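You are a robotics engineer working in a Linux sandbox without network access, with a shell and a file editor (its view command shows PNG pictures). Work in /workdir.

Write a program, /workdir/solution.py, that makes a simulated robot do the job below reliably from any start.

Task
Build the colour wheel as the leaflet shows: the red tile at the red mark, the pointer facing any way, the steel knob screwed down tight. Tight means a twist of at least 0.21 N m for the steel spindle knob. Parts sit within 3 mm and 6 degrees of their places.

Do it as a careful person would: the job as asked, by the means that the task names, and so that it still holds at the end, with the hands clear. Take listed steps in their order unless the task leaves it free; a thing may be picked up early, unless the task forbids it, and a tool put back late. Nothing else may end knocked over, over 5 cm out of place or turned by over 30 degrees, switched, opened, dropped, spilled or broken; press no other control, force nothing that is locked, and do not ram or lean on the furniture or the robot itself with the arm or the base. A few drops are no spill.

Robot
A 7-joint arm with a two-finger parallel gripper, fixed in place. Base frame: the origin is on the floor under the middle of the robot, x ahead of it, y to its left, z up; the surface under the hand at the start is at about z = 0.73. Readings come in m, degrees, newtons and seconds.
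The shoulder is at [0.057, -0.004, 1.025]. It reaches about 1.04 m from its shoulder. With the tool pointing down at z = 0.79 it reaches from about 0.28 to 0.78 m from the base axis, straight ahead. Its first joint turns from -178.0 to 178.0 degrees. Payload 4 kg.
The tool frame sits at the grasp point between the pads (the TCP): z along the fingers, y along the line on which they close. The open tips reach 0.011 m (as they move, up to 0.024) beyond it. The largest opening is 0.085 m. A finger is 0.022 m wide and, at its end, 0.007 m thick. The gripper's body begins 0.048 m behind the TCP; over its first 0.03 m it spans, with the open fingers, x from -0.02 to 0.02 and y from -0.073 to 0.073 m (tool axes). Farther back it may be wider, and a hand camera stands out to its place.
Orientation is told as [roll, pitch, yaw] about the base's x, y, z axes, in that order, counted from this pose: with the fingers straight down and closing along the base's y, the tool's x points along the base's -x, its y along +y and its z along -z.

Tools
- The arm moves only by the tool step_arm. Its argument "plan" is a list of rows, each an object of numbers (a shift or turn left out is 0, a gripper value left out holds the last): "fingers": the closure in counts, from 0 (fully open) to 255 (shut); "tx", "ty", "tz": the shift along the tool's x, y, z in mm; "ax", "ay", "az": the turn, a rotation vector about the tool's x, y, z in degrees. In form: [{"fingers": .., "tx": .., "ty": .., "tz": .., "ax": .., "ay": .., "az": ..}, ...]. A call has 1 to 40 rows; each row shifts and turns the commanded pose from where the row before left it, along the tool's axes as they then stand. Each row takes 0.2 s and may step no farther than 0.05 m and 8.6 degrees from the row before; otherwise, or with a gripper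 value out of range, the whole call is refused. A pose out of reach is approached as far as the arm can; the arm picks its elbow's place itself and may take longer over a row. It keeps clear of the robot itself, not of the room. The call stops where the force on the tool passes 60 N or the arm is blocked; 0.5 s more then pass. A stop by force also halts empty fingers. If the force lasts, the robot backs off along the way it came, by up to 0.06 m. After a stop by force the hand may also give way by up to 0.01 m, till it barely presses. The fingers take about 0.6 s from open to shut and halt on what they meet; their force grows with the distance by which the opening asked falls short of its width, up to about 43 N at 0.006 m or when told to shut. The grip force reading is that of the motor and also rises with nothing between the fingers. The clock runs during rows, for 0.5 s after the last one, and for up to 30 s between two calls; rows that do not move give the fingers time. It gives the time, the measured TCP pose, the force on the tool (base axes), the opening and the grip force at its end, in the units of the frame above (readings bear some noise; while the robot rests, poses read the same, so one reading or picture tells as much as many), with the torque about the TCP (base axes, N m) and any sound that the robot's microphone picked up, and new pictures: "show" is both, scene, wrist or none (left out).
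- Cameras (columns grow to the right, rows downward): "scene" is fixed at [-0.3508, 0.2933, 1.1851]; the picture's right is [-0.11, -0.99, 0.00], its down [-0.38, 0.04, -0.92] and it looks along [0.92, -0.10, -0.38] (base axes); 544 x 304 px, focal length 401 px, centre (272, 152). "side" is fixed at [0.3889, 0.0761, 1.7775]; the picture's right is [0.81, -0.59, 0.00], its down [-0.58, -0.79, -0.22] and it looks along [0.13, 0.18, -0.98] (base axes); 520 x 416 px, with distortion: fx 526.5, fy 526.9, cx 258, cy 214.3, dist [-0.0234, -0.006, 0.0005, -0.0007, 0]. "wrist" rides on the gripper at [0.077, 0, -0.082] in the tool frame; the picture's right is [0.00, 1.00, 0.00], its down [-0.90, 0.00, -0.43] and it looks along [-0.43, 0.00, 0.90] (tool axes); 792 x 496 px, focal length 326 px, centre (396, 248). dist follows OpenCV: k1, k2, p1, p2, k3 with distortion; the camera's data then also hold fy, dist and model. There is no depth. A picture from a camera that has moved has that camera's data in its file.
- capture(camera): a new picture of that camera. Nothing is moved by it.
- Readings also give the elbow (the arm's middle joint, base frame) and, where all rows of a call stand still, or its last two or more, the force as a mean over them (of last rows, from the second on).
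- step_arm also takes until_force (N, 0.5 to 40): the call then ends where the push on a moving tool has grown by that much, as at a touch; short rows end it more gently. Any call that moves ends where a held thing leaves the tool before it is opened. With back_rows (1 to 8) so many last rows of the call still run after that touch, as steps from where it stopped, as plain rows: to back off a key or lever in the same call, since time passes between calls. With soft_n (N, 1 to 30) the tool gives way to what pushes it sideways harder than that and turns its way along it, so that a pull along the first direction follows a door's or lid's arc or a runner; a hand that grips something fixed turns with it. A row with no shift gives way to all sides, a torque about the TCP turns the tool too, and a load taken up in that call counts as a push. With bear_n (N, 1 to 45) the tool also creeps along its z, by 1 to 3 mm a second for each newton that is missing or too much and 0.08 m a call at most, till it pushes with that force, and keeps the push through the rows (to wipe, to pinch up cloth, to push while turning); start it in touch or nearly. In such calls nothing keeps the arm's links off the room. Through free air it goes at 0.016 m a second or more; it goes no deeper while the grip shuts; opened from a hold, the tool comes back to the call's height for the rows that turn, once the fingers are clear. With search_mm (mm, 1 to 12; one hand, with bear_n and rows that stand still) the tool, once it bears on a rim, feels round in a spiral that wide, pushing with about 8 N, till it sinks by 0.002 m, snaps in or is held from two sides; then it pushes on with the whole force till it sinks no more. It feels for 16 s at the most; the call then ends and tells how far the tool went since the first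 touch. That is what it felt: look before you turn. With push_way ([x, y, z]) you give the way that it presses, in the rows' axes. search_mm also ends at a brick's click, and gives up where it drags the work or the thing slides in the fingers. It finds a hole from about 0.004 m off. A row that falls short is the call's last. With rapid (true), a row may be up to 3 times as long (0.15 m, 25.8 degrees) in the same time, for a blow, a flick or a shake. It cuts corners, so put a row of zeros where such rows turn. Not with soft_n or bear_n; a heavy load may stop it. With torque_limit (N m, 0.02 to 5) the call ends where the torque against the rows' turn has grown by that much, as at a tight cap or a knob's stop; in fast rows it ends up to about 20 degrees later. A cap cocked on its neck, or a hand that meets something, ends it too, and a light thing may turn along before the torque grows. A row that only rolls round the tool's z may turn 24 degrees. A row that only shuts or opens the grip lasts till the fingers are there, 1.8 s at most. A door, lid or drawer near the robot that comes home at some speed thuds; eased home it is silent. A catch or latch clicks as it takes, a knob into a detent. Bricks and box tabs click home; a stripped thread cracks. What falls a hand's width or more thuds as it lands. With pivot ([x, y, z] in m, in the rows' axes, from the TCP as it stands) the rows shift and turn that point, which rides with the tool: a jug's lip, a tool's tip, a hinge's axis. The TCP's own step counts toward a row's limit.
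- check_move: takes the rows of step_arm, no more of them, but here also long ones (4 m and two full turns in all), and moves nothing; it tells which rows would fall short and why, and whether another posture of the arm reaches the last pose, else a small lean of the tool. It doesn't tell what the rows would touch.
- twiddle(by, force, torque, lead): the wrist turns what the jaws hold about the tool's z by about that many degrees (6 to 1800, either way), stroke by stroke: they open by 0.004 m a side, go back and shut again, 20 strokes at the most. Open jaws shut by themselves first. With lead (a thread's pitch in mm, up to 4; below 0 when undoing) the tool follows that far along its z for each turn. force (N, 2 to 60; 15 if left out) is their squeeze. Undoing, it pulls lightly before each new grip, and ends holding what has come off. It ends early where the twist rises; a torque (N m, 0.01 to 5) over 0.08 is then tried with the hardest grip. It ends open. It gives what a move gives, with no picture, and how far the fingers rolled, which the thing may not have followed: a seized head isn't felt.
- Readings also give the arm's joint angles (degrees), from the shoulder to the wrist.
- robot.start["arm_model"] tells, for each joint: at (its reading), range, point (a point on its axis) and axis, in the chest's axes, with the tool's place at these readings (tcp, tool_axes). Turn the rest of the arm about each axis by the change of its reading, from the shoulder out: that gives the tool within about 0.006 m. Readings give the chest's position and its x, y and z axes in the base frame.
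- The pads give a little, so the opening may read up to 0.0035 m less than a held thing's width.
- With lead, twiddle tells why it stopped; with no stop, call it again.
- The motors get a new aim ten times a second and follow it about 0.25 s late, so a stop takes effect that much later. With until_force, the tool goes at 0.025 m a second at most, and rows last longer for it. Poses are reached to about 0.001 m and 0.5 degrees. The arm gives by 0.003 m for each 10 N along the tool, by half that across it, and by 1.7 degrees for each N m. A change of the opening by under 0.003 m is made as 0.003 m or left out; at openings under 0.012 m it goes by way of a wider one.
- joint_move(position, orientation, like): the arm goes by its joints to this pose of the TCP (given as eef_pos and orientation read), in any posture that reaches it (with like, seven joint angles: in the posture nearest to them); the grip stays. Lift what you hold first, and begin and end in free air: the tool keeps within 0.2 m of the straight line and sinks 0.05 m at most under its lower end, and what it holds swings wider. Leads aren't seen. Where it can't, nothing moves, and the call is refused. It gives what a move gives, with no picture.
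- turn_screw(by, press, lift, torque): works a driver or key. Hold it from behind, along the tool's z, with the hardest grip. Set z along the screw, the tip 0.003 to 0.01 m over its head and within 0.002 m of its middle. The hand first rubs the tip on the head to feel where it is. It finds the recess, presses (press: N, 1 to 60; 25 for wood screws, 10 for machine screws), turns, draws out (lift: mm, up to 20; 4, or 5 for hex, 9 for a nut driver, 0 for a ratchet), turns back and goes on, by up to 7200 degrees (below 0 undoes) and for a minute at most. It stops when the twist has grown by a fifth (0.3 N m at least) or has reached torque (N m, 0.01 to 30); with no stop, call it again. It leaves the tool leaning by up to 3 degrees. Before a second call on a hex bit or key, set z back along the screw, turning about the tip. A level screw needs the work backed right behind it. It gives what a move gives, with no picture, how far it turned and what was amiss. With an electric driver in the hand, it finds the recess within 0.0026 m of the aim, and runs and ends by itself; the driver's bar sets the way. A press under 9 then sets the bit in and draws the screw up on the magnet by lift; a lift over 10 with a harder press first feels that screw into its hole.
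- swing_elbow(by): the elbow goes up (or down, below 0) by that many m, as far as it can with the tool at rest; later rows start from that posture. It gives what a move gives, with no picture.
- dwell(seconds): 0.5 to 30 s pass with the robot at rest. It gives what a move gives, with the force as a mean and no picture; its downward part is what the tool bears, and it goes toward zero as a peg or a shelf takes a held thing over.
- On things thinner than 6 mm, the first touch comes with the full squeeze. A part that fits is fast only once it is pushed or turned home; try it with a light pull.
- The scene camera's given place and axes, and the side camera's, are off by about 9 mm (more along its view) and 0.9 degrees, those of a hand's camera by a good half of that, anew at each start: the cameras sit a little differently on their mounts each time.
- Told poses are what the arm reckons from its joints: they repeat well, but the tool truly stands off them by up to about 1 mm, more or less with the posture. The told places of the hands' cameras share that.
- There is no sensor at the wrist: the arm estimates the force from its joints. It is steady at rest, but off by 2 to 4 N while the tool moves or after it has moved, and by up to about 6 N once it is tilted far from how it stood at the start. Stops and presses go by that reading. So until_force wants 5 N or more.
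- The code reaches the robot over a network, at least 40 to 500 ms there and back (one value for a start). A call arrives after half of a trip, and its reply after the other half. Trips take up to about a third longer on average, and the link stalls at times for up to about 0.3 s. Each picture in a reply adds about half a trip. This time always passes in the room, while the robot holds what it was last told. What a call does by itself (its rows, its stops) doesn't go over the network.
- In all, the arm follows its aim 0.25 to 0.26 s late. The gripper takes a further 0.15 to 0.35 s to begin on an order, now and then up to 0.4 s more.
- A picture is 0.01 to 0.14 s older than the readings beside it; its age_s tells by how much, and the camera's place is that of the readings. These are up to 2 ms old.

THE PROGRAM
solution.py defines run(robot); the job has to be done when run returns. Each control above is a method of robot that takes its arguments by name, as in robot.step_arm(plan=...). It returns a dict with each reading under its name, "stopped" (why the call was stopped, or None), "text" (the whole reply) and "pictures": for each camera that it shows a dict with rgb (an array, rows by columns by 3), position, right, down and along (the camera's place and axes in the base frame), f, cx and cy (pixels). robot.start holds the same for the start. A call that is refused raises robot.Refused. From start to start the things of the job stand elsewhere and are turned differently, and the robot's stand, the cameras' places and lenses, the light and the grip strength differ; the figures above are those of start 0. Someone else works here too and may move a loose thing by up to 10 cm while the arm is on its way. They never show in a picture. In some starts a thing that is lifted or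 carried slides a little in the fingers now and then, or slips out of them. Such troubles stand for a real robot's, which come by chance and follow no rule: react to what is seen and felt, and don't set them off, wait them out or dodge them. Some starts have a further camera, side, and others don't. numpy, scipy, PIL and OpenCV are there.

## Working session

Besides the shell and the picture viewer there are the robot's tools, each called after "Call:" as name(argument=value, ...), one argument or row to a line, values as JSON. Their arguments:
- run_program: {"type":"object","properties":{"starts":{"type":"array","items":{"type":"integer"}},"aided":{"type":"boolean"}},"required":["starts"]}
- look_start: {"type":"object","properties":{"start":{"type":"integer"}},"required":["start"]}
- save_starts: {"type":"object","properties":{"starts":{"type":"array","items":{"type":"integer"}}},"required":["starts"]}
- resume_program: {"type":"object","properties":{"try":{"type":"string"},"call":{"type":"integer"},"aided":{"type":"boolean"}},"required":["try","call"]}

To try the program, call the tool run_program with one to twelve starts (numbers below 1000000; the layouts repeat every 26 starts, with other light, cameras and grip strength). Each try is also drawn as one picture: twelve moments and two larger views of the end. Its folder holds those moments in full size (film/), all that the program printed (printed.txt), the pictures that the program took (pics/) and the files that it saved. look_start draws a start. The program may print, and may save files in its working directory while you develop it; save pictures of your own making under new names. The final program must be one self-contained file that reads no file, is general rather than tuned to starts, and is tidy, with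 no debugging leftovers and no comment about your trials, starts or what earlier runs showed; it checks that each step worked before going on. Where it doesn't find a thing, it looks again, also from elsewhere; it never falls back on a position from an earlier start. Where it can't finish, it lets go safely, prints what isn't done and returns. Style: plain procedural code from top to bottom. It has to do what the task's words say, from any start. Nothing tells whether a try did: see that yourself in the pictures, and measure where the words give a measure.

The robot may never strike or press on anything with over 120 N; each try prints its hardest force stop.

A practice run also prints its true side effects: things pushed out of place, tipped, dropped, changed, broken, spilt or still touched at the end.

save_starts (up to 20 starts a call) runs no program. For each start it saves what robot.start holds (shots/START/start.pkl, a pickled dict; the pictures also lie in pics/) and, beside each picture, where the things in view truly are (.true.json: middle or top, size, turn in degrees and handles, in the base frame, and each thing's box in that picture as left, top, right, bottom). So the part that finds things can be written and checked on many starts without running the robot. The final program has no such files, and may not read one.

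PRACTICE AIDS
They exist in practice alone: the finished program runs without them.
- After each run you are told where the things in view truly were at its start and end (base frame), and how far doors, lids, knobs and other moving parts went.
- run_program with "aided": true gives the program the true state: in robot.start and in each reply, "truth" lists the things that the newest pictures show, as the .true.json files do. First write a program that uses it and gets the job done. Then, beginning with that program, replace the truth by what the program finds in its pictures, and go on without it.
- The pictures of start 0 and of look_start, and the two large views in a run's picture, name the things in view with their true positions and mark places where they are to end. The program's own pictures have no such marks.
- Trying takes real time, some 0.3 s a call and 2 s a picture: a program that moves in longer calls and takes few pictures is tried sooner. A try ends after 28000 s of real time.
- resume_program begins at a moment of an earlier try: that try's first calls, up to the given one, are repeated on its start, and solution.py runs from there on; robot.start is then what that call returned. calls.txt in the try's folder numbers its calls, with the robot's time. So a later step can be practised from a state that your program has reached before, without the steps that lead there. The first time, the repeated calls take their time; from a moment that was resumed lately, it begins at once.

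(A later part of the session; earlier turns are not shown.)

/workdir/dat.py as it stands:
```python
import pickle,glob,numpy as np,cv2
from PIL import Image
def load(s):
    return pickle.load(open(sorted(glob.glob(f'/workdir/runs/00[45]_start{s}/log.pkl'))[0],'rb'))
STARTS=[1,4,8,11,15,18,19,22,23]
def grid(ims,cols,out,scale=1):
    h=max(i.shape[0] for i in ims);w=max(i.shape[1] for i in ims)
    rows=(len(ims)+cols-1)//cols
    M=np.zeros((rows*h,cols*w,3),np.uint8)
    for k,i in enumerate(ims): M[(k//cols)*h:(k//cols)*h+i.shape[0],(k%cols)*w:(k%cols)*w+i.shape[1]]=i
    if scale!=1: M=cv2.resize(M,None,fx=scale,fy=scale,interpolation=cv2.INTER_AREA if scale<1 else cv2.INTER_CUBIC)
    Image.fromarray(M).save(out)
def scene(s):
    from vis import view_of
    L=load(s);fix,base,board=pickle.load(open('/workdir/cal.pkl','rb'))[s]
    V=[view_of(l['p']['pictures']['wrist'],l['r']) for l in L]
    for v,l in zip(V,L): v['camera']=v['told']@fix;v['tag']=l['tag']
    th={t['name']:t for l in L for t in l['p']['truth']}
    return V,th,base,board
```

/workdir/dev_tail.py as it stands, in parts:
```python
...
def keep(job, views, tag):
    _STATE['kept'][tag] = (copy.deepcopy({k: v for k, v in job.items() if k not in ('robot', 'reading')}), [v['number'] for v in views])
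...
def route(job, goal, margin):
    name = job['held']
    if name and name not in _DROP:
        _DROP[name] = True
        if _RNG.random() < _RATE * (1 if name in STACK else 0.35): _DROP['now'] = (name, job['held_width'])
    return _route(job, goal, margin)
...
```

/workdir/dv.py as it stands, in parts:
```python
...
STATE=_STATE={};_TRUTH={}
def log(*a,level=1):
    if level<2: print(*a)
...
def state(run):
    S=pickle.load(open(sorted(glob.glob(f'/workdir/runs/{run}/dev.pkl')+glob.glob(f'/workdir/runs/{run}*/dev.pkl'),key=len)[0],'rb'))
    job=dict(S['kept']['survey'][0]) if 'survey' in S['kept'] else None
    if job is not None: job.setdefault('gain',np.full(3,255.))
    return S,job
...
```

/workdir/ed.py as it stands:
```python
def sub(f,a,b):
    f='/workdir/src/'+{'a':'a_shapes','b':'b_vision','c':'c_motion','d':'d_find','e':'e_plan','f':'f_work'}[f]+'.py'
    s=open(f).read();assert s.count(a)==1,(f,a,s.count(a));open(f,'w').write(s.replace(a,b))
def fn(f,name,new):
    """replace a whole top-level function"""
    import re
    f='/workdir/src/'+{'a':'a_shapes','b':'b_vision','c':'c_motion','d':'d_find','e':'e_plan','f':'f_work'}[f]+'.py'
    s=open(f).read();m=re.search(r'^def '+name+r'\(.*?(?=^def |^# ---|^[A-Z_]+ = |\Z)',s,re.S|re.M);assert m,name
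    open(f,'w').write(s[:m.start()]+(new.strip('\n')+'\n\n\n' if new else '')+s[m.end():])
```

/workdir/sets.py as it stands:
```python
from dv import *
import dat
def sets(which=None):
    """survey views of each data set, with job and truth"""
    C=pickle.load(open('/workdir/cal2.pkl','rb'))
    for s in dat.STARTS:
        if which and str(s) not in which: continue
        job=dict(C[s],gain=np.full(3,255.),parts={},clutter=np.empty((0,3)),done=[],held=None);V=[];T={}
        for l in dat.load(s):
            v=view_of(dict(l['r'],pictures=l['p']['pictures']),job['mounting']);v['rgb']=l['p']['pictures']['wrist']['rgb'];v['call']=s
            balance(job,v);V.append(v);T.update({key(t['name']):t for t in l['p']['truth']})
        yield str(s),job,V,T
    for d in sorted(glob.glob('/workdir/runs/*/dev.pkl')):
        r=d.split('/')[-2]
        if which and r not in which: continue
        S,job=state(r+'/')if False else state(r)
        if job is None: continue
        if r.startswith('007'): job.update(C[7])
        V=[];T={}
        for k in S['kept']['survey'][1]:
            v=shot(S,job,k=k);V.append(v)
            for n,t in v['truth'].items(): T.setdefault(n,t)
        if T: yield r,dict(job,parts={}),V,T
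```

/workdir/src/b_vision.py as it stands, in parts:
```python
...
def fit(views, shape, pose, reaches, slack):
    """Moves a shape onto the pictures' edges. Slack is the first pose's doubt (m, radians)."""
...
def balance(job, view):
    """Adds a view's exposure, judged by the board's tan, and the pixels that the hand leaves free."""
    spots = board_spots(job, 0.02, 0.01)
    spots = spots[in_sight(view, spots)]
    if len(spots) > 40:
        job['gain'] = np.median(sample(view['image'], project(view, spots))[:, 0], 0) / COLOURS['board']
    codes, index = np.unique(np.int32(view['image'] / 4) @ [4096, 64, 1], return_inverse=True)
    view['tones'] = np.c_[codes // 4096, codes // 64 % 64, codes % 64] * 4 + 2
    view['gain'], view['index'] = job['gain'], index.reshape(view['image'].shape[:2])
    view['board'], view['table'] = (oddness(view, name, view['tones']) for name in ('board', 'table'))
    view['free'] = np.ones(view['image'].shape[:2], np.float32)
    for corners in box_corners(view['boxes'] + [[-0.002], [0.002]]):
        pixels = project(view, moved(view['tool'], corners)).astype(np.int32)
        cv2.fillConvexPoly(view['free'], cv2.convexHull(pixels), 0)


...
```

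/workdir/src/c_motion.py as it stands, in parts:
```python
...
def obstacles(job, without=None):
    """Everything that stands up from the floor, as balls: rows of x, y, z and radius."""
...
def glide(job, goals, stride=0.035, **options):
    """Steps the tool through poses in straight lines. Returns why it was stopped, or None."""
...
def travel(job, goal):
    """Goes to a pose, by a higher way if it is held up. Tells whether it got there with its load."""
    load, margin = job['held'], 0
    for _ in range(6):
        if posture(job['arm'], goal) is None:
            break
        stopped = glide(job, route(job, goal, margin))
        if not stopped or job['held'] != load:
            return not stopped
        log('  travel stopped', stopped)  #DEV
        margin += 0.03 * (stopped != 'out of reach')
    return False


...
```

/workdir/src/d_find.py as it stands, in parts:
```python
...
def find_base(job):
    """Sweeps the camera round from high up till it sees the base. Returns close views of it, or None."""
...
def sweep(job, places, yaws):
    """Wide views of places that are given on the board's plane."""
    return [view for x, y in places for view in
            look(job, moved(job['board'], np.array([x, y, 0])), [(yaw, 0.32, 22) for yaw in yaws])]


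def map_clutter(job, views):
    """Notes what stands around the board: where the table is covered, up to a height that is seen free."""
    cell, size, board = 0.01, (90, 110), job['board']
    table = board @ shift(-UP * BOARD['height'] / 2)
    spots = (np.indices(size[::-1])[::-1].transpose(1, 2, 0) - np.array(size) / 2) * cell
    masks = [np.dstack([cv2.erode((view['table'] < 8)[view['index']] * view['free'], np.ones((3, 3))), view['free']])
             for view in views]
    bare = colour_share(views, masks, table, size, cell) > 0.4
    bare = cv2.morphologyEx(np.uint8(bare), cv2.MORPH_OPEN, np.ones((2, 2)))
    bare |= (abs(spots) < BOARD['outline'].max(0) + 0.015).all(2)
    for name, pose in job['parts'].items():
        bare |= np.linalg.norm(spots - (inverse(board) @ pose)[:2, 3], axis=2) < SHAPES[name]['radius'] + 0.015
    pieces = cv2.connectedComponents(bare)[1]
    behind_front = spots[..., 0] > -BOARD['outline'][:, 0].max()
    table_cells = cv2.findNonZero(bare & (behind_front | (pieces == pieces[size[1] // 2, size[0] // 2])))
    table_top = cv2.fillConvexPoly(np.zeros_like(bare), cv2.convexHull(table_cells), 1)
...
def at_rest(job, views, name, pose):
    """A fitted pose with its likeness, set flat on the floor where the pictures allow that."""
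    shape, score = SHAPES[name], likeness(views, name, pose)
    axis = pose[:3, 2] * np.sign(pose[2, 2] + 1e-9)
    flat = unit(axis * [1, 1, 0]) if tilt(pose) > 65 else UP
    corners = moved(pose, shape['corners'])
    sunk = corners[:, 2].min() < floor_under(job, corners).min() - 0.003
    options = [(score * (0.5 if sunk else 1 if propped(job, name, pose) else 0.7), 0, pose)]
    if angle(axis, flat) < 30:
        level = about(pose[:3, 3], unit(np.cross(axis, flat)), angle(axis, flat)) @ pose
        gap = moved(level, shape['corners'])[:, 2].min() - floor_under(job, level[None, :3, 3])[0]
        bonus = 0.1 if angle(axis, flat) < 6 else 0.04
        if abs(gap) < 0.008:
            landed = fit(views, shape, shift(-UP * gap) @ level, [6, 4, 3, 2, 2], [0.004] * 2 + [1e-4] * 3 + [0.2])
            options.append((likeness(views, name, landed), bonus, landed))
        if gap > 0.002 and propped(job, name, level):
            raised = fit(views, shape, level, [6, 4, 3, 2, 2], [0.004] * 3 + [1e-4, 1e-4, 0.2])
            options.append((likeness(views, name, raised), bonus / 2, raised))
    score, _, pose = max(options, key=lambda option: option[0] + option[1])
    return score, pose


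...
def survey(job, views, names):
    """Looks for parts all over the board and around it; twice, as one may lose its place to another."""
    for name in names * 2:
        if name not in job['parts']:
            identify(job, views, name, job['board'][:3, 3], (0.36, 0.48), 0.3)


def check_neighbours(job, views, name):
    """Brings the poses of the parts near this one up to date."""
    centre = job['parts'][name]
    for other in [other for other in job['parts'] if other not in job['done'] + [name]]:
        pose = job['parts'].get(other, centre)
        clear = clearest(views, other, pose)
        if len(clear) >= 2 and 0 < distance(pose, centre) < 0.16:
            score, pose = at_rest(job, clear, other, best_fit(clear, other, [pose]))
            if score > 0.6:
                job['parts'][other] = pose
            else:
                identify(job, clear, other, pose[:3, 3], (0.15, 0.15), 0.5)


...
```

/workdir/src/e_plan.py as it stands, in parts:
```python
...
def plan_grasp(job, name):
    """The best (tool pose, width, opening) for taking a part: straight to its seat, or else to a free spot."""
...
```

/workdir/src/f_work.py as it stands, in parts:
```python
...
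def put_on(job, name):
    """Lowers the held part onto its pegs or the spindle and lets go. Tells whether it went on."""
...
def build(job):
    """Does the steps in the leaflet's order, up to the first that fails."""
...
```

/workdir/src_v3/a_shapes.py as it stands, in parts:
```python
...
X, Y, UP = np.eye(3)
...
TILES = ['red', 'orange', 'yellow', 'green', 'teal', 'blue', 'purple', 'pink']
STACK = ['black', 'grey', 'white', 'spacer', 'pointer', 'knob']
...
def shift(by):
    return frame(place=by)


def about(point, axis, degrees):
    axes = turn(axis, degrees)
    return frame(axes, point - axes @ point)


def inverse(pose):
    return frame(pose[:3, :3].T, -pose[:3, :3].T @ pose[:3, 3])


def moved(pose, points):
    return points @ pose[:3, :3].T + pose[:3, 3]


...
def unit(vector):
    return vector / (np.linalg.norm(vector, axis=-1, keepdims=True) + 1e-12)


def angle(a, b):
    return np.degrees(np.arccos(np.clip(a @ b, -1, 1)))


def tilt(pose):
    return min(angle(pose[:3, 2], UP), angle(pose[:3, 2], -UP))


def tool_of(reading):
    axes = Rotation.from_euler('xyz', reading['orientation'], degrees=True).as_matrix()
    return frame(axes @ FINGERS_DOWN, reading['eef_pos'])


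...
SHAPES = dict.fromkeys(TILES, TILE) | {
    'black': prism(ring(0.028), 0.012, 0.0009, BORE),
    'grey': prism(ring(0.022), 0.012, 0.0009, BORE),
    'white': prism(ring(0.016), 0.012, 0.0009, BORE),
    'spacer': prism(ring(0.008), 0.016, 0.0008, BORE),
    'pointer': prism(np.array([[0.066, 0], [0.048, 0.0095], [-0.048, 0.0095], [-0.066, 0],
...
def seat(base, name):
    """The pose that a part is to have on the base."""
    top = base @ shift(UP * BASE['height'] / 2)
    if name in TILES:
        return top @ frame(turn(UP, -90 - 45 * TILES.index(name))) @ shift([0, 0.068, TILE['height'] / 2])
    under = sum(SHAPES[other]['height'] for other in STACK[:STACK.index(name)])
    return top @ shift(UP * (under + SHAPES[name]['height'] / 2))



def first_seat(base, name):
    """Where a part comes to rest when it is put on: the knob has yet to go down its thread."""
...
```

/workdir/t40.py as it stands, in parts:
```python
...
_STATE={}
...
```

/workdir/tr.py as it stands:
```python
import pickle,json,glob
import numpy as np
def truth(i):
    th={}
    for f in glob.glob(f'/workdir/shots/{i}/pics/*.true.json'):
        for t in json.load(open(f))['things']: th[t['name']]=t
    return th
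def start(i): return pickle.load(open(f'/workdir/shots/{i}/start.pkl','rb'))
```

```bash
cd /workdir && cat src/e_plan.py src/f_work.py; cat t58.py; cat t54.py; cat t40.py
```

```text
# ---------------------------------------------------------------- choosing grasps

def pinches(name, pose):
    """Ways to pinch a part: the middle between the pads, the line they close on, and the width."""
    if name in TILES:
        ways = [((0, 0), 90, 0.044), ((0, 0.0153), 0, 0.068),
                ((-0.005, 0.0033), -22.2, 0.0628), ((0.005, 0.0033), 22.2, 0.0628)]
    elif name == 'pointer':
        ways = [((x, 0), 90, 0.019) for x in (0, -0.018, 0.018, -0.036, 0.036)]
    elif name == 'knob':
        ways = [((0, 0), way, 0.029) for way in range(15, 180, 30)]
    else:
        level = np.degrees(np.arctan2(-pose[2, 0], pose[2, 1]))
        ways = [((0, 0), level + way, 2 * SHAPES[name]['radius']) for way in range(0, 180, 15)]
    return [(moved(pose, np.r_[middle, 0]), pose[:3, :3] @ turn(UP, way + back) @ X, width)
            for middle, way, width in ways for back in (0, 180)]


def grasps(name, pose):
    """Tool poses that hold a part, each with its width and a cost for lean and for a short bite."""
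    height, foot, found = SHAPES[name]['height'], SHAPES[name]['foot'], []
    axis = pose[:3, 2] * -np.sign(pose[2, 2] + 1e-9)
    contact = np.outer(np.linspace(foot - 0.47 * height, 0.47 * height, 16), pose[:3, 2])
    for middle, across, width in pinches(name, pose):
        down = unit(across * across[2] - UP)
        for along in [turn(across, lean) @ down for lean in range(-45, 46, 9)] + [axis]:
            lean, askew = angle(along, -UP), angle(along, axis)
            if lean > 50:
                continue
            axes = np.c_[np.cross(across, along), across, along]
            for slide in (0, 0.006 * np.sign(axes[2, 0]))[:1 + (abs(axes[2, 0]) > 0.25)]:
                for depth in np.arange(-0.0025, 0.007, 0.0015):
                    x, _, z = (contact @ axes - [slide, 0, depth]).T
                    bite = np.clip((0.011 - abs(x)) / 0.003, 0, 1) * np.clip(-z / 0.002, 0, 1)
                    bite = 1000 * (height - foot) * bite.mean()
                    if bite > 3:
                        cost = 0.2 * max(0, 8 - bite) ** 2 + 0.3 * max(0, min(11, 750 * (height - foot)) - bite)
                        cost += 0.03 * lean + 0.05 * askew + 100 * abs(slide)
                        cost += 5.5 * (name in TILES and width > 0.05) + 60 * np.linalg.norm(middle - pose[:3, 3])
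                        place = middle + axes @ [slide, 0, depth - tip_reach(width)]
                        found.append((cost, frame(axes, place), width))
    return sorted(found, key=lambda grasp: grasp[0])


def crowding(job, balls, opening, poses):
    """A cost for how tightly the hand fits at these poses; infinite where it doesn't."""
    boxes, gap = hand_boxes(opening), 1
    for pose in poses:
        gap = min(gap, clearance(job, balls, boxes, pose))
        if gap < 0.0005:
            return np.inf
    return 0.8 * max(0, 3.5 - 1000 * gap) ** 2 + 0.1 * max(0, 10 - 1000 * gap)


def plan_release(job, balls, name, hold, width, target):
    """The best way to set a held part down as target, or one that looks the same: (cost, pose, drop)."""
    options = []
    for yaw in [0] if name in TILES and distance(target, seat(job['base'], name)) < 0.01 else range(0, 360, 30):
        for flip in [0] if name == 'knob' else [0, 180]:
            pose = about(target[:3, 3], UP, yaw) @ target @ frame(turn(Y, flip))
            tool = pose @ inverse(hold)
            if tool[2, 2] < -0.25 and not overreach(job['arm'], shift(UP * 0.04) @ tool).any():
                options += [(250 * drop + crowding(job, balls, width + 0.006, [shift(UP * drop) @ tool]), pose, drop)
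                            for drop in (0, 0.002, 0.004, 0.007, 0.01, 0.013)]
    best = np.inf, None, 0
    for cost, pose, drop in sorted(options, key=lambda option: option[0]):
        if cost < best[0]:
            ends = [posture(job['arm'], shift(UP * up) @ pose @ inverse(hold)) for up in (0, 0.04)]
            if all(joints is not None for joints in ends):
                cost += max(0, abs(ends[0][6]) - 130) / 30
                best = min(best, (cost, pose, drop), key=lambda option: option[0])
    return best


def free_spot(job, balls, name):
    """A level pose for the part on a bare stretch of the board, well within reach."""
    spots = board_spots(job, 0.015, SHAPES[name]['radius'] + 0.005)
    standing = balls[balls[:, 2] > spots[0, 2] + 0.002]
    room = np.array([np.linalg.norm(standing[:, :2] - spot[:2], axis=1).min() for spot in spots])
    out = np.linalg.norm((spots - job['arm']['shoulder'])[:, :2], axis=1)
    way = np.linalg.norm(spots - job['parts'][name][:3, 3], axis=1)
    merit = np.minimum(room, SHAPES[name]['radius'] + 0.035) - np.maximum(0, abs(out - 0.52) - 0.14) - 0.03 * way
    return shift(spots[merit.argmax()] + UP * SHAPES[name]['height'] / 2)


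def plan_rest(job, balls, name, hold, width, spot):
    """The best way to set a held part down on a spot. A knob that can't be righted goes on its side."""
    best = plan_release(job, balls, name, hold, width, spot)
    if name == 'knob' and hold[2, 2] > 0.3:
        across = unit(hold[1, :3] * [1, 1, 0])
        for up in (np.cross(across, UP), np.cross(UP, across)):
            side = frame(np.array([UP, np.cross(up, UP), up]), spot[:3, 3] + UP * 0.0065)
            cost, pose, drop = plan_release(job, balls, name, hold, width, side)
            best = min(best, (cost + 12, pose, drop), key=lambda option: option[0])
    return best


def plan_grasp(job, name):
    """The best (tool pose, width, opening) for taking a part: straight to its seat, or else to a free spot."""
    pose, balls, arm = job['parts'][name], obstacles(job, name), job['arm']
    spot, onward = free_spot(job, balls, name), {}
    least, best = np.inf, None
    for cost, tool, width in grasps(name, pose):
        if cost >= least:
            break
        approach = [tool @ shift(-UP * back) for back in (0, 0.02, STAND_OFF)]
        if overreach(arm, shift(UP * 0.02) @ tool).any():
            continue
        cost += 4 * sum(distance(tool, other) < 0.008 and abs(tool[:3, 1] @ other[:3, 1]) > 0.93
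                        for other in job['failed'])
        tightness, opening = crowding(job, balls, width + 0.012, approach), width + 0.012
        if tightness > 4:
            tightness, opening = min((tightness, opening), (4 + crowding(job, balls, width + 0.005, approach), width + 0.005))
        cost += max(tightness, crowding(job, balls, width, [tool]))
        if cost >= least:
            continue
        hold = inverse(tool) @ pose
        key = tuple(np.round(np.r_[hold[:3, 2] * 20, hold[:3, 3] * 2000, width * 1000, hold[:3, 1] * (name in TILES)]))
        if key not in onward:
            onward[key] = plan_release(job, balls, name, hold, width, first_seat(job['base'], name))[0]
            if onward[key] > 12:
                onward[key] = min(onward[key], 12 + plan_rest(job, balls, name, hold, width, spot)[0])
        if cost + onward[key] < least and all(posture(arm, step) is not None for step in approach[::2]):
            least, best = cost + onward[key], (tool, width, opening)
            _STATE['why'] = f'cost {cost:.1f}+{onward[key]:.1f} lean {angle(tool[:3, 2], -UP):.0f} w {width * 1000:.0f}/{opening * 1000:.0f} hold {np.round(hold[:3, 3] * 1000, 1)}'  #DEV
    return best


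# ---------------------------------------------------------------- handling the parts

def pick(job, name):
    """Takes a part from where it was last seen. Tells whether it is in the fingers."""
    apart = np.linalg.norm(job['clutter'][:, :2] - job['parts'][name][:2, 3], axis=1)
    grasp = plan_grasp(job, name) or plan_grasp(dict(job, clutter=job['clutter'][apart > 0.1]), name)
    if grasp is None:
        log(' no grasp', name); keep(job, [], 'nograsp')  #DEV
        return False
    log(' grasp', name, _STATE['why'], level=2)  #DEV
    (tool, width, opening), pose = grasp, job['parts'][name]
    hold = inverse(tool) @ pose
    job['failed'].append(tool)
    set_fingers(job, opening)
    if not travel(job, tool @ shift(-UP * STAND_OFF)):
        log(' no way to', name)  #DEV
        return False
    view = picture(job)
    pose = fit([view], SHAPES[name], pose, [5, 4, 3, 2, 2], [0.001, 0.001, 0.0003, 0.002, 0.002, 0.01])
    log(' pre', name, round(edge_support(view, SHAPES[name], pose), 2), mm(pose_gap(job['parts'][name], pose)), level=2 if edge_support(view, SHAPES[name], pose) > 0.5 else 1)  #DEV
    if edge_support(view, SHAPES[name], pose) < 0.35:
        return False
    job['parts'][name], tool = pose, pose @ inverse(hold)
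    settle(job, tool @ shift(-UP * 0.028))
    if not glide(job, [tool], stride=0.003, until_force=8):
        set_fingers(job, 0)
        log(' grip', name, job['reading']['width'], job['reading']['finger_force'], job['reading']['ft_force'], mm(pose_gap(tool, job['tool'])), level=2)  #DEV
        if -0.005 < job['reading']['width'] - width < 0.003:
            hold[:3, 3] += (inverse(job['tool']) @ tool)[:3, 3] * [1, 0, 1]
            job.update(held=name, hold=hold, held_width=width, failed=[])
            if glide(job, [shift(UP * 0.022) @ job['aim']], stride=0.005, until_force=12):
                log(' lift stopped', name, job['reading']['stopped'])  #DEV
                let_go(job)
            return job['held'] is not None
        set_fingers(job, opening)
    log(' pick failed', name, job['reading']['stopped'], mm(pose_gap(tool, job['tool'])))  #DEV
    glide(job, [job['aim'] @ shift(-UP * STAND_OFF)])
    return False


def check_hold(job):
    """Takes a picture and finds in it how the part sits in the fingers. Returns the view.

    One view tells little about depth, so the part keeps its height unless the edges show a slide.
    """
    view = picture(job)
    if job['held']:
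        shape, across = SHAPES[job['held']], unit(view['tool'][:3, 1] * [1, 1, 0])
        back = inverse(frame(np.c_[np.cross(across, UP), across, UP]))
        own = dict(view, camera=back @ view['camera'], tool=back @ view['tool'])
        pose = own['tool'] @ job['hold']
        kept = fit([own], shape, pose, [7, 5, 4, 3, 2, 2], [0.001, 0.0005, 0.00005, 0.001, 0.001, 0.003])
        slid = [fit([own], shape, about(pose[:3, 3], Y, tip) @ shift([x, 0, z]) @ pose,
                    [9, 7, 5, 4, 3, 2, 2], [0.002, 0.0005, 0.003, 0.003, 0.15, 0.003])
                for x, z in ((0, 0), (0, -0.006), (0.006, 0), (-0.006, 0)) for tip in (0, -15, 15)]
        count, costs = in_sight(own, shape_edges(own, shape, kept)[0]).sum(), np.repeat([800, 18], 3)
        best = max([kept] + slid, key=lambda fitted: count * edge_support(own, shape, fitted)
                   - 8 * (fitted is not kept) - np.linalg.norm(pose_gap(kept, fitted) * costs))
        slid = max(slid, key=lambda fitted: edge_support(own, shape, fitted))  #DEV
        log(' hold', job['held'], round(edge_support(own, shape, kept), 2), mm(pose_gap(pose, kept)), round(edge_support(own, shape, slid), 2), mm(pose_gap(pose, slid)), 'true', true_hold(job, back, pose), level=2 if best is kept else 1)  #DEV
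        job['hold'] = inverse(own['tool']) @ best
    return view


def let_go(job):
    """Opens the fingers a little and takes them up and away."""
    name, job['held'] = job['held'], None
    if name:
        job['parts'][name] = job['tool'] @ job['hold']
        set_fingers(job, job['held_width'] + 0.006)
    glide(job, [shift(UP * 0.035) @ job['aim']], stride=0.012)


def park(job):
    """Sets the held part down flat on a free spot of the board, or else where it came from."""
    name, balls = job['held'], obstacles(job)
    _, pose, drop = plan_rest(job, balls, name, job['hold'], job['held_width'], free_spot(job, balls, name))
    if pose is None:
        pose = job['parts'][name]
    log(' park', name, np.round(pose[:3, 3], 3), drop)  #DEV
    travel(job, shift(UP * 0.03) @ pose @ inverse(job['hold']))
    check_hold(job)
    if job['held']:
        corners = moved(job['tool'] @ job['hold'], SHAPES[name]['corners'])
        gap = (corners[:, 2] - floor_under(job, corners)).min()
        glide(job, [shift(UP * (drop + 0.0005 - gap)) @ job['aim']], stride=0.002, until_force=6)
    let_go(job)


def entry_height(job, name):
    """How far above its first seat a part meets the spindle, or the tiles beside it."""
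    if name in TILES:
        return TILE['height']
    tip = job['base'][2, 3] + BASE['height'] / 2 + SPINDLE_LENGTH
    return tip - first_seat(job['base'], name)[2, 3] + SHAPES[name]['height'] / 2


def feel_for_hole(job):
    """Bears down lightly and feels round until the part sinks onto its pegs or the spindle."""
    down = (-job['tool'][2, :3]).tolist()
    reading = job['robot'].step_arm(plan=[{}] * 3, bear_n=6, search_mm=4, push_way=down)
    log(reading['text'].replace('\n', ' '), mm(pose_gap(job['tool'], tool_of(reading))))  #DEV
    job['aim'] = tool_of(reading)
    take_note(job, reading)


def put_on(job, name):
    """Lowers the held part onto its pegs or the spindle and lets go. Tells whether it went on."""
    entry, target, misses = entry_height(job, name), first_seat(job['base'], name), 0
    for _ in range(5):
        planned = job['hold']
        cost, pose, drop = plan_release(job, obstacles(job), name, planned, job['held_width'], target)
        if misses == 2 or cost > 15 or not travel(job, shift(UP * (entry + 0.014)) @ pose @ inverse(planned)):
            return False
        view = check_hold(job)
        if not job['held']:
            return False
        if distance(planned, job['hold']) > 0.003 or angle(planned[:3, 2], job['hold'][:3, 2]) > 3:
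            continue
        base = fit([view], BASE, job['base'], [5, 4, 3, 2, 2], [0.0005] * 3 + [1e-4] * 3)
        log(' base', name, mm(pose_gap(job['base'], base))[:3], round(edge_support(view, BASE, base), 2), 'drop', drop, level=2)  #DEV
        tool = base @ inverse(job['base']) @ pose @ inverse(job['hold'])
        settle(job, shift(UP * (entry + 0.003)) @ tool)
        started = max(drop, entry - 0.008)
        stopped = glide(job, [shift(UP * started) @ tool], stride=0.001, until_force=6)
        log(' enter', name, bool(stopped), mm(pose_gap(tool, job['tool'])), job['reading']['ft_force'], level=1 if stopped else 2)  #DEV
        if stopped and job['held'] and job['tool'][2, 3] - tool[2, 3] > started + 0.002:
            feel_for_hole(job)
        elif job['held'] and name != 'knob':
            stopped = glide(job, [shift(UP * drop) @ tool], stride=0.003, until_force=8)
            log(' insert', name, bool(stopped), mm(pose_gap(tool, job['tool'])), job['reading']['ft_force'], level=1 if stopped else 2)  #DEV
        short = job['tool'][2, 3] - tool[2, 3]
        if not job['held']:
            return False
        if short < started + 0.002:
            let_go(job)
            job['parts'][name] = pose
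            return True
        misses += 1
        glide(job, [shift(UP * (entry + 0.014 - short)) @ job['aim']], stride=0.01)
    return False


def tighten(job):
    """Takes the knob on the spindle from above and turns it down its thread till it bears the twist.

    The knob is tight once a fresh try meets the twist at once. Fingers that slip before
    the full twist is felt get a last try with the least that will do.
    """
    seated = seat(job['base'], 'knob')
    place = seated[:3, 3] + UP * (tip_reach(0.029) - 0.001)
    axes = turn(UP, bearing(job['arm'], place) - 180) @ FINGERS_DOWN
    set_fingers(job, 0.041)
    if not travel(job, frame(axes, place + UP * 0.035)):
        return
    settle(job, frame(axes, place + UP * 0.022))
    for by, torque in [(900, FULL_TWIST)] * 5 + [(60, LEAST_TWIST)]:
        if glide(job, [frame(axes, place)], stride=0.003, until_force=8):
            break
        reading = job['robot'].twiddle(by=by, force=15, torque=torque, lead=THREAD_PITCH)
        log('twiddle', reading['stopped'], reading['fingers rolled'], mm(pose_gap(frame(axes, place), tool_of(reading))), reading['wrist_torque'])  #DEV
        job['aim'], axes = tool_of(reading), turn(UP, reading['orientation'][2]) @ FINGERS_DOWN
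        stopped = take_note(job, reading) or ''
        picture(job); log('  knob', _TRUTH.get('knob', {}).get('yaw'), _TRUTH.get('knob', {}).get('centre'))  #DEV
        job['tight'] = 'twist' in stopped and abs(reading['fingers rolled']) < 90
        if job['tight'] or 'shut' in stopped:
            break
    job['parts']['knob'] = seated
    let_go(job)


def on_thread(job):
    """Whether the knob sits on the spindle, the right way up."""
    local = inverse(seat(job['base'], 'knob')) @ job['parts']['knob']
    return np.linalg.norm(local[:2, 3]) < 0.003 and abs(local[2, 3]) < THREAD_TRAVEL + 0.005 and local[2, 2] > 0.9


def in_place(job, name):
    pose, target = job['parts'][name], seat(job['base'], name)
    turned = angle(pose[:3, 1], target[:3, 1]) if name in TILES else 0
    return distance(pose, target) < 0.0025 and tilt(pose) < 5 and turned < 5 and (name != 'knob' or job['tight'])


def install(job, name):
    """Brings one part to its place, looking again after every try. Tells whether it is there."""
    carried = False
    for attempt in range(12):
        views = locate(job, name)
        if views is None:
            return False
        if carried:
            follow_base(job, views)
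        if in_place(job, name):
            log('DONE', name, attempt, mm(pose_gap(seat(job['base'], name), job['parts'][name]))[:3], level=1 if attempt > 1 else 2)  #DEV
            job['done'].append(name)
            return True
        if name == 'knob' and on_thread(job):
            tighten(job)
            continue
        carried = pick(job, name)
        if carried and not put_on(job, name) and job['held']:
            park(job)
    return False


def install_all(job, names):
    return all(name in job['done'] or install(job, name) for name in names)


def check_tiles(job):
    """Looks over the wheel, and takes tiles that don't show on their seats off the list of what is done."""
    views = look(job, job['base'][:3, 3], [(-70, 0.28, 10), (-290, 0.28, 10)])
    for name in TILES:
        pose = fit(views, TILE, seat(job['base'], name), [4, 3, 2], [0.001] * 3 + [0.01] * 3)
        log(' check', name, round(likeness(views, name, pose), 2), level=1 if likeness(views, name, pose) < 0.45 else 2)  #DEV
        if name in job['done'] and likeness(views, name, pose) < 0.25:
            job['done'].remove(name)
            job['parts'][name] = pose


def build(job):
    """Does the steps in the leaflet's order, up to the first that fails."""
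    views = find_base(job)
    if views is None:
        print('The base of the colour wheel was not found.')
        return
    views += sweep(job, [(0, -0.22), (0, 0.22)], (-45, -150, -315))
    survey(job, views, TILES + STACK)
    map_clutter(job, views)
    keep(job, views, 'survey')  #DEV
    for stage in (TILES, TILES + STACK):
        if not install_all(job, stage):
            return
        check_tiles(job)
    install_all(job, TILES)


def run(robot):
    start, nowhere = robot.start, shift([10, 0, TABLE_HEIGHT + BOARD['height'] / 2])
    job = dict(robot=robot, arm=arm_of(start), reading=start, tool=tool_of(start), aim=tool_of(start),
               mounting=CAMERA, gain=np.full(3, 255.0), board=nowhere, base=nowhere, clutter=np.empty((0, 3)),
               parts={}, tints={}, done=[], failed=[], held=None, tight=False)
    try:
        build(job)
    except robot.Refused as refusal:
        print('The robot refused a move:', refusal)
        if job['held']:
            park(job)
    glide(job, [shift(UP * 0.04) @ job['aim']])
    left = [name for name in TILES + STACK if name not in job['done']]
    print('Not done: ' + ', '.join(left) + '.' if left else 'The colour wheel is built and the knob is tight.')


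from dv import *
S,_=state('017_start68');job=dict(S['kept']['nograsp'][0]);name='pointer'
pose=job['parts'][name];balls=obstacles(job,name);arm=job['arm'];R=[]
for cost,tool,width in grasps(name,pose):
    approach = [tool @ shift(-UP * back) for back in (0, 0.02, STAND_OFF)]
    g=[min(clearance(job,balls,hand_boxes(width+.005)[k:k+1],p) for p in approach[:1]) for k in range(18)]
    R.append((min(g),int(np.argmin(g)),cost,(inverse(tool)@pose)[:3,3]*1000,angle(tool[:3,2],-UP),all(posture(arm, step) is not None for step in approach[::2])))
for r in sorted(R,key=lambda r:-r[0])[:8]: print(r)
from dv import *
for d in sorted(glob.glob('runs/016*/dev.pkl')):
    r=d.split('/')[1];S,job=state(r);out=''
    if r in('016_start65','016_start11'):continue
    for k in (-2,-1):
        v=shot(S,job,k=k);p=spot_plate(v);q=None if p is None else turned_to_mark(v,p)
        out+=('- ' if p is None else f'{distance(p,job["base"])*1000:.0f}/{q is not None and round(angle(q[:3,0],job["base"][:3,0]))} ')
    print(r,out)
S,_=state('016_start11');job=dict(S['kept']['nograsp'][0]);t=time.time();print(plan_grasp(job,'pointer') is not None,STATE,time.time()-t)
from tr import *
import glob,time,sys,pickle
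_STATE={}
def log(*a,**k): pass
for f in sorted(glob.glob('src/[a-e]_*.py')): exec(open(f).read())
np.set_printoptions(suppress=True,linewidth=170,precision=3)
def key(n): return {'brass':'spacer','steel':'knob','wooden':'pointer'}.get(n.split()[0],n.split()[0])
J=pickle.load(open('surv2.pkl','rb'))['008_start8']
def layout(i):
    s=start(i);arm=arm_of(s);th={}
    for k in list(range(i,40,26))+[k for k in range(1000,1020) if k%26==i]: th=truth(k)|th
    if 'colour wheel base' in th: b=np.array(th['colour wheel base']['centre'])
    elif 'colour wheel board' in th: b=np.array(th['colour wheel board']['centre'])+[.0212,.0212,0]
    else: b=np.array(th['wooden pointer']['centre'])+[.1117,.1117,0]
    b[2]=.7468
    base=frame(turn(UP,45),b)
    job=dict(arm=arm,base=base,board=base@inverse(BASE_ON_BOARD),clutter=moved(base@inverse(BASE_ON_BOARD)@inverse(J['board']),J['clutter']),parts={},held=None,done=[],failed=[])
    for n,t in th.items():
        if key(n) in SHAPES:
            R=turn(UP,t['yaw'])
            if t['tilt']:
                l=moved(inverse(job['board']),np.array(t['centre']));k=np.argmax(abs(l[:2])-BOARD['outline'].max(0))
                out=job['board'][:3,k]*np.sign(l[k]);R=turn(np.cross(UP,out),t['tilt'])@R
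            job['parts'][key(n)]=frame(R,t['centre'])
    for n,p in job['parts'].items():
        job['clutter']=job['clutter'][np.linalg.norm(job['clutter'][:,:2]-p[:2,3],axis=1)>SHAPES[n]['radius']+.015]
    return job
if __name__=='__main__':
  for i in map(int,sys.argv[1:]):
    job=layout(i)
    for n in TILES+STACK:
        if n in job['parts']:
            t=time.time();_STATE['why']=None
            g=plan_grasp(job,n)
            if g is None or eval(_STATE['why'].split()[1])>6: print(i,n,round(tilt(job['parts'][n])),_STATE['why'],round(time.time()-t,1),flush=True)
        job['parts'][n]=seat(job['base'],n)
```

```bash
cd /workdir && cp -r src src_v4 && cat > /tmp/e1.py <<'EOF'
from ed import *
sub('e','''def plan_grasp(job, name):
    """The best (tool pose, width, opening) for taking a part: straight to its seat, or else to a free spot."""
    pose, balls, arm = job['parts'][name], obstacles(job, name), job['arm']
''','''def plan_grasp(job, name, pose):
    """The best (tool pose, width, opening) for taking a part: straight to its seat, or else to a free spot."""
    balls, arm = obstacles(job, name), job['arm']
''')
sub('f','''    """Takes a part from where it was last seen. Tells whether it is in the fingers."""
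    apart = np.linalg.norm(job['clutter'][:, :2] - job['parts'][name][:2, 3], axis=1)
    grasp = plan_grasp(job, name) or plan_grasp(dict(job, clutter=job['clutter'][apart > 0.1]), name)
    if grasp is None:
        log(' no grasp', name); keep(job, [], 'nograsp')  #DEV
        return False
    log(' grasp', name, _STATE['why'], level=2)  #DEV
    (tool, width, opening), pose = grasp, job['parts'][name]
    hold = inverse(tool) @ pose
''','''    """Takes a part from where it was last seen. Tells whether it is in the fingers just as it lay.

    A part that leans so that the fingers can't meet it squarely is taken as if it lay level.
    """
    seen = job['parts'][name]
    apart = np.linalg.norm(job['clutter'][:, :2] - seen[:2, 3], axis=1)
    roomy = dict(job, clutter=job['clutter'][apart > 0.1])
    for scene, taken in ((job, seen), (roomy, seen), (roomy, levelled(seen)), (roomy, shift(UP * 0.004) @ levelled(seen))):
        grasp = plan_grasp(scene, name, taken)
        if grasp:
            break
    else:
        log(' no grasp', name); keep(job, [], 'nograsp')  #DEV
        return False
    log(' grasp', name, _STATE['why'], 'as seen', taken is seen, level=2 if taken is seen else 1)  #DEV
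    tool, width, opening = grasp
    hold = inverse(tool) @ taken
''')
sub('f','''    pose = fit([view], SHAPES[name], pose, [5, 4, 3, 2, 2], [0.001, 0.001, 0.0003, 0.002, 0.002, 0.01])
''','''    pose = fit([view], SHAPES[name], seen, [5, 4, 3, 2, 2], [0.001, 0.001, 0.0003, 0.002, 0.002, 0.01])
''')
sub('f','''    job['parts'][name], tool = pose, pose @ inverse(hold)
''','''    job['parts'][name], tool = pose, pose @ inverse(seen) @ tool
''')
sub('f','''            return job['held'] is not None
''','''            return job['held'] is not None and taken is seen
''')
sub('f','''        if carried and not put_on(job, name) and job['held']:
''','''        if not (carried and put_on(job, name)) and job['held']:
''')
sub('a','''def tool_of(reading):''','''def levelled(pose):
    """A pose turned the short way so that it lies flat or, if that is much nearer, stands on its rim."""
    axis = pose[:3, 2] * np.sign(pose[2, 2] + 1e-9)
    flat = unit(axis * [1, 1, 0]) if tilt(pose) > 65 else UP
    return about(pose[:3, 3], unit(np.cross(axis, flat)), angle(axis, flat)) @ pose


def tool_of(reading):''')
sub('a','''SHAPES[name]['height'] / 2))



def first_seat''','''SHAPES[name]['height'] / 2))


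def first_seat''')
sub('d','''    axis = pose[:3, 2] * np.sign(pose[2, 2] + 1e-9)
    flat = unit(axis * [1, 1, 0]) if tilt(pose) > 65 else UP
    corners = moved(pose, shape['corners'])
''','''    level, corners = levelled(pose), moved(pose, shape['corners'])
    lean = angle(pose[:3, 2], level[:3, 2])
''')
sub('d','''    if angle(axis, flat) < 30:
        level = about(pose[:3, 3], unit(np.cross(axis, flat)), angle(axis, flat)) @ pose
''','''    if lean < 30:
''')
sub('d','''0.1 if angle(axis, flat) < 6 else 0.04''','''0.1 if lean < 6 else 0.04''')
sub('c','''glide(job, route(job, goal, margin))''','''glide(job, route(job, goal, margin), stride=0.016 if load else 0.035)''')
EOF
python /tmp/e1.py 2>&1 || PYTHONPATH=/workdir python /tmp/e1.py; cat dv.py; sed -i "s/plan_grasp(job,n)/plan_grasp(job,n,job['parts'][n])/" t40.py; grep -n plan_grasp t*.py | cut -c1-200
```

```text
import pickle,glob,sys,time
from dat import grid
STATE=_STATE={};_TRUTH={}
def log(*a,level=1):
    if level<2: print(*a)
def mm(gap): return np.round(gap * np.repeat([1000, 57.3], 3), 1)
for f in sorted(glob.glob('/workdir/src/*.py')): exec(open(f).read())
np.set_printoptions(suppress=True,linewidth=170,precision=3)
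def key(n): return {'brass':'spacer','steel':'knob','wooden':'pointer'}.get(n.split()[0],n.split()[0])
def versus(job,name,pose): return '' if pose is None else f'{pose[:3,3]} {tilt(pose):.0f}'
def state(run):
    S=pickle.load(open(sorted(glob.glob(f'/workdir/runs/{run}/dev.pkl')+glob.glob(f'/workdir/runs/{run}*/dev.pkl'),key=len)[0],'rb'))
    job=dict(S['kept']['survey'][0]) if 'survey' in S['kept'] else None
    if job is not None: job.setdefault('gain',np.full(3,255.))
    return S,job
def shot(S,job,k=None,call=None):
    r=S['shots'][k] if k is not None else min(S['shots'],key=lambda s:abs(s['call']-call))
    r=dict(r,pictures={c:dict(p,rgb=cv2.imdecode(p['jpg'],1)) for c,p in r['pictures'].items()})
    v=view_of(r,job['mounting']);v['rgb']=r['pictures']['wrist']['rgb'];v['call']=r['call'];v['truth']={key(t['name']):t for t in r.get('truth') or []}
    balance(job,v);return v
def draw(v,items,centre=None,half=90,z=3):
    c=project(v,centre if centre is not None else items[0][1][:3,3]);x0,y0=np.round(c-half).astype(int)
    im=cv2.warpAffine(v['rgb'],np.float32([[z,0,-x0*z+(z-1)/2],[0,z,-y0*z+(z-1)/2]]),(2*half*z,2*half*z),flags=cv2.INTER_CUBIC)
    for (n,P),col in zip(items,[(255,0,255),(0,255,0),(0,255,255),(255,255,0)]*5):
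        pts,_,_=shape_edges(v,SHAPES[n] if isinstance(n,str) else n,P);pts=pts[in_sight(v,pts)]
        for p in (project(v,pts)-[x0,y0])*z+(z-1)/2: cv2.circle(im,tuple(int(a) for a in np.round(p*16)),16,col,-1,cv2.LINE_AA,4)
    cv2.putText(im,str(v['call']),(4,16),0,.6,(255,0,0),2)
    return im
t15.py:26:            g=plan_grasp(job,n);print('  ',n,round(tilt(job['parts'][n])),job['why'],round(time.time()-t,1))
t40.py:34:            g=plan_grasp(job,n,job['parts'][n])
t54.py:9:S,_=state('016_start11');job=dict(S['kept']['nograsp'][0]);t=time.time();print(plan_grasp(job,'pointer') is not None,STATE,time.time()-t)
t56.py:9:        tool,width,op=plan_grasp(job,n);hold=inverse(tool)@job['parts'][n]
```

```bash
cd /workdir && diff -r src_v4 src | head -120; cat > t59.py <<'EOF'
from dv import *
for run,name in (('017_start68','pointer'),('016_start11','pointer')):
    S,_=state(run);job=dict(S['kept']['nograsp'][0])
    seen=job['parts'][name]
    apart = np.linalg.norm(job['clutter'][:, :2] - seen[:2, 3], axis=1)
    roomy = dict(job, clutter=job['clutter'][apart > 0.1])
    for scene, taken in ((job, seen), (roomy, seen), (roomy, levelled(seen)), (roomy, shift(UP * 0.004) @ levelled(seen))):
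        STATE['why']=None;t=time.time()
        g=plan_grasp(scene,name,taken);print(run,tilt(seen),g is not None,STATE['why'],round(time.time()-t,1))
EOF
python t59.py
```

```text
diff -r src_v4/a_shapes.py src/a_shapes.py
94a95,101
> def levelled(pose):
>     """A pose turned the short way so that it lies flat or, if that is much nearer, stands on its rim."""
>     axis = pose[:3, 2] * np.sign(pose[2, 2] + 1e-9)
>     flat = unit(axis * [1, 1, 0]) if tilt(pose) > 65 else UP
>     return about(pose[:3, 3], unit(np.cross(axis, flat)), angle(axis, flat)) @ pose
> 
> 
224d230
< 
diff -r src_v4/c_motion.py src/c_motion.py
202c202
<         stopped = glide(job, route(job, goal, margin))
---
>         stopped = glide(job, route(job, goal, margin), stride=0.016 if load else 0.035)
diff -r src_v4/d_find.py src/d_find.py
127,129c127,128
<     axis = pose[:3, 2] * np.sign(pose[2, 2] + 1e-9)
<     flat = unit(axis * [1, 1, 0]) if tilt(pose) > 65 else UP
<     corners = moved(pose, shape['corners'])
---
>     level, corners = levelled(pose), moved(pose, shape['corners'])
>     lean = angle(pose[:3, 2], level[:3, 2])
132,133c131
<     if angle(axis, flat) < 30:
<         level = about(pose[:3, 3], unit(np.cross(axis, flat)), angle(axis, flat)) @ pose
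---
>     if lean < 30:
135c133
<         bonus = 0.1 if angle(axis, flat) < 6 else 0.04
---
>         bonus = 0.1 if lean < 6 else 0.04
diff -r src_v4/e_plan.py src/e_plan.py
98c98
< def plan_grasp(job, name):
---
> def plan_grasp(job, name, pose):
100c100
<     pose, balls, arm = job['parts'][name], obstacles(job, name), job['arm']
---
>     balls, arm = obstacles(job, name), job['arm']
diff -r src_v4/f_work.py src/f_work.py
4,7c4,15
<     """Takes a part from where it was last seen. Tells whether it is in the fingers."""
<     apart = np.linalg.norm(job['clutter'][:, :2] - job['parts'][name][:2, 3], axis=1)
<     grasp = plan_grasp(job, name) or plan_grasp(dict(job, clutter=job['clutter'][apart > 0.1]), name)
<     if grasp is None:
---
>     """Takes a part from where it was last seen. Tells whether it is in the fingers just as it lay.
> 
>     A part that leans so that the fingers can't meet it squarely is taken as if it lay level.
>     """
>     seen = job['parts'][name]
>     apart = np.linalg.norm(job['clutter'][:, :2] - seen[:2, 3], axis=1)
>     roomy = dict(job, clutter=job['clutter'][apart > 0.1])
>     for scene, taken in ((job, seen), (roomy, seen), (roomy, levelled(seen)), (roomy, shift(UP * 0.004) @ levelled(seen))):
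>         grasp = plan_grasp(scene, name, taken)
>         if grasp:
>             break
>     else:
10,12c18,20
<     log(' grasp', name, _STATE['why'], level=2)  #DEV
<     (tool, width, opening), pose = grasp, job['parts'][name]
<     hold = inverse(tool) @ pose
---
>     log(' grasp', name, _STATE['why'], 'as seen', taken is seen, level=2 if taken is seen else 1)  #DEV
>     tool, width, opening = grasp
>     hold = inverse(tool) @ taken
19c27
<     pose = fit([view], SHAPES[name], pose, [5, 4, 3, 2, 2], [0.001, 0.001, 0.0003, 0.002, 0.002, 0.01])
---
>     pose = fit([view], SHAPES[name], seen, [5, 4, 3, 2, 2], [0.001, 0.001, 0.0003, 0.002, 0.002, 0.01])
23c31
<     job['parts'][name], tool = pose, pose @ inverse(hold)
---
>     job['parts'][name], tool = pose, pose @ inverse(seen) @ tool
34c42
<             return job['held'] is not None
---
>             return job['held'] is not None and taken is seen
201c209
<         if carried and not put_on(job, name) and job['held']:
---
>         if not (carried and put_on(job, name)) and job['held']:
017_start68 26.358182007240988 False None 4.2
017_start68 26.358182007240988 False None 4.1
017_start68 26.358182007240988 True cost 3.9+0.0 lean 0 w 19/31 hold [-36.    0.   21.1] 2.1
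017_start68 26.358182007240988 True cost 2.7+0.0 lean 0 w 19/31 hold [-36.    0.   19.6] 1.1
016_start11 6.295386691877515e-05 True cost 10.3+0.0 lean 0 w 19/24 hold [36.   0.  22.6] 1.7
016_start11 6.295386691877515e-05 True cost 10.3+0.0 lean 0 w 19/24 hold [36.   0.  22.6] 1.7
016_start11 6.295386691877515e-05 True cost 10.3+0.0 lean 0 w 19/24 hold [36.   0.  22.6] 1.7
016_start11 6.295386691877515e-05 True cost 8.6+0.0 lean 0 w 19/24 hold [36.  -0.  19.6] 1.7
```

```bash
cd /workdir && cat > /tmp/e2.py <<'EOF'
from ed import *
sub('f','''((job, seen), (roomy, seen), (roomy, levelled(seen)), (roomy, shift(UP * 0.004) @ levelled(seen))):''','''((job, seen), (roomy, seen), (roomy, shift(UP * 0.002) @ levelled(seen))):''')
EOF
python /tmp/e2.py; ls -la runs/017_start72 | head -20; tail -n 8 runs/017_start72/calls.txt | cut -c1-250; cat runs/017_start72/printed.txt | tail; free -g; nproc; du -sh runs; df -h /workdir | tail -1
```

```text
total 1772
drwxr-xr-x  4 agent agent    4096 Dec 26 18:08 .
drwxr-xr-x 54 agent agent    4096 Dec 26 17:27 ..
-rw-r--r--  1 agent agent    7564 Jan  1  1970 calls.txt
drwxr-xr-x  2 agent agent    4096 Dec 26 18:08 film
-rw-r--r--  1 agent agent 1692236 Jan  1  1970 film.png
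drwxr-xr-x  2 agent agent   12288 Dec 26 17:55 pics
-rw-r--r--  1 agent agent      94 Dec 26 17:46 printed.txt
-rw-r--r--  1 agent agent   78807 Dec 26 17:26 solution.py
356 1260.2 s step_arm
357 1267.0 s step_arm
358 1268.1 s step_arm
359 1277.0 s step_arm
360 1278.0 s step_arm
361 1287.4 s step_arm
362 1288.7 s step_arm
363 1289.7 s step_arm
The yellow part has slipped out of the fingers.
The teal part has slipped out of the fingers.
               total        used        free      shared  buff/cache   available
Mem:               3           0           3           0           0           3
Swap:              0           0           0
2
5.3G	runs
/dev/vda        252G  6.9G   75G   9% /
```

```bash
cd /workdir && cat > /tmp/e3.py <<'EOF'
from ed import *
sub('b',"index.reshape(view['image'].shape[:2])","np.int32(index).reshape(view['image'].shape[:2])")
sub('b',"np.ones(view['image'].shape[:2], np.float32)","np.ones(view['image'].shape[:2], np.uint8)")
sub('d','''    masks = [np.dstack([cv2.erode((view['table'] < 8)[view['index']] * view['free'], np.ones((3, 3))), view['free']])
             for view in views]
''','''    masks = [np.dstack([cv2.erode(np.float32(view['table'] < 8)[view['index']] * view['free'], np.ones((3, 3))),
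                        view['free']]) for view in views]
''')
sub('f','''def build(job):
    """Does the steps in the leaflet's order, up to the first that fails."""
    views = find_base(job)
    if views is None:
        print('The base of the colour wheel was not found.')
        return
    views += sweep(job, [(0, -0.22), (0, 0.22)], (-45, -150, -315))
    survey(job, views, TILES + STACK)
    map_clutter(job, views)
    keep(job, views, 'survey')  #DEV
''','''def build(job):
    """Does the steps in the leaflet's order, up to the first that fails."""
    if not explore(job):
        print('The base of the colour wheel was not found.')
        return
''')
sub('d','''def check_neighbours(''','''def explore(job):
    """Finds the base, the parts and what stands around them. Tells whether the base is there."""
    views = find_base(job)
    if views is None:
        return False
    views += sweep(job, [(0, -0.22), (0, 0.22)], (-45, -150, -315))
    survey(job, views, TILES + STACK)
    map_clutter(job, views)
    keep(job, views, 'survey')  #DEV
    return True


def check_neighbours(''')
EOF
python /tmp/e3.py; python t60.py; cat t35.py
```

```text
import now 95 shared 49 peak 95 traced [0, 0]
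loaded now 103 shared 49 peak 160 traced [0, 0]
plate now 135 shared 57 peak 160 traced [7, 24]
views now 222 shared 57 peak 240 traced [86, 117]
{'image': (dtype('float32'), 4603), 'tones': (dtype('int64'), 268), 'index': (dtype('int32'), 1534), 'board': (dtype('float32'), 44), 'table': (dtype('float32'), 44), 'free': (dtype('uint8'), 383)}
cal now 222 shared 57 peak 253 traced [87, 123]
survey now 269 shared 58 peak 269 traced [87, 139]
50.94399094581604
clutter now 270 shared 59 peak 269 traced [87, 129]
grasp now 270 shared 59 peak 269 traced [87, 88]
from sets import *
for r,job,V,T in sets(sys.argv[1:]):
    t0=time.time();V=V[:14];job.update(parts={},tints={},done=[],failed=[],held=None)
    import builtins
    survey(job,V,TILES+STACK)
    out=[]
    for n in TILES+STACK:
        if n not in T: continue
        if n not in job['parts']: out.append(f'{n}:MISSING');continue
        e=np.linalg.norm(job['parts'][n][:3,3]-T[n]['centre'])
        if e>.003 or abs(tilt(job['parts'][n])-min(T[n]['tilt'],180-T[n]['tilt']))>8: out.append(f"{n}:err {e*1000:.1f} tilt {tilt(job['parts'][n]):.0f}/{T[n]['tilt']}")
    print('==',r,'time',round(time.time()-t0),out,flush=True)
```

```bash
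cd /workdir && cat sets.py | head -40; (timeout 560 python t35.py 013_start0 013_start19 013_start23 1 5 > o1.txt 2>&1 &) ; timeout 560 python t35.py 013_start8 11 7 20 3 > o2.txt 2>&1; sleep 20; cat o1.txt o2.txt
```

```text
from dv import *
import dat
def sets(which=None):
    """survey views of each data set, with job and truth"""
    C=pickle.load(open('/workdir/cal2.pkl','rb'))
    for s in dat.STARTS:
        if which and str(s) not in which: continue
        job=dict(C[s],gain=np.full(3,255.),parts={},clutter=np.empty((0,3)),done=[],held=None);V=[];T={}
        for l in dat.load(s):
            v=view_of(dict(l['r'],pictures=l['p']['pictures']),job['mounting']);v['rgb']=l['p']['pictures']['wrist']['rgb'];v['call']=s
            balance(job,v);V.append(v);T.update({key(t['name']):t for t in l['p']['truth']})
        yield str(s),job,V,T
    for d in sorted(glob.glob('/workdir/runs/*/dev.pkl')):
        r=d.split('/')[-2]
        if which and r not in which: continue
        S,job=state(r+'/')if False else state(r)
        if job is None: continue
        if r.startswith('007'): job.update(C[7])
        V=[];T={}
        for k in S['kept']['survey'][1]:
            v=shot(S,job,k=k);V.append(v)
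            for n,t in v['truth'].items(): T.setdefault(n,t)
        if T: yield r,dict(job,parts={}),V,T
 seen spacer 0.52 [0.624 0.125 0.747] 0 []
== 1 time 34 []
== 013_start0 time 35 []
== 11 time 37 []
== 013_start8 time 34 []
```

```bash
cd /workdir && sleep 30; cat o1.txt; ls runs; grep -n STARTS dat.py
```

```text
 seen spacer 0.52 [0.624 0.125 0.747] 0 []
== 1 time 34 []
== 013_start0 time 35 []
== 013_start19 time 29 []
003_start0
004_start23
005_start1
005_start11
005_start15
005_start18
005_start19
005_start22
005_start4
005_start8
006_start1
007_start7
008_start0
008_start19
008_start23
008_start4
008_start8
008_start9
010_start0
011_start4
012_start4
013_start0
013_start19
013_start23
013_start8
014_start8
015_start11
015_start19
016_start11
016_start53
016_start57
016_start58
016_start62
016_start64
016_start65
016_start66
016_start67
016_start70
016_start74
016_start76
017_start101
017_start54
017_start55
017_start65
017_start68
017_start69
017_start72
017_start73
017_start77
017_start78
017_start86
017_start89
5:STARTS=[1,4,8,11,15,18,19,22,23]
```

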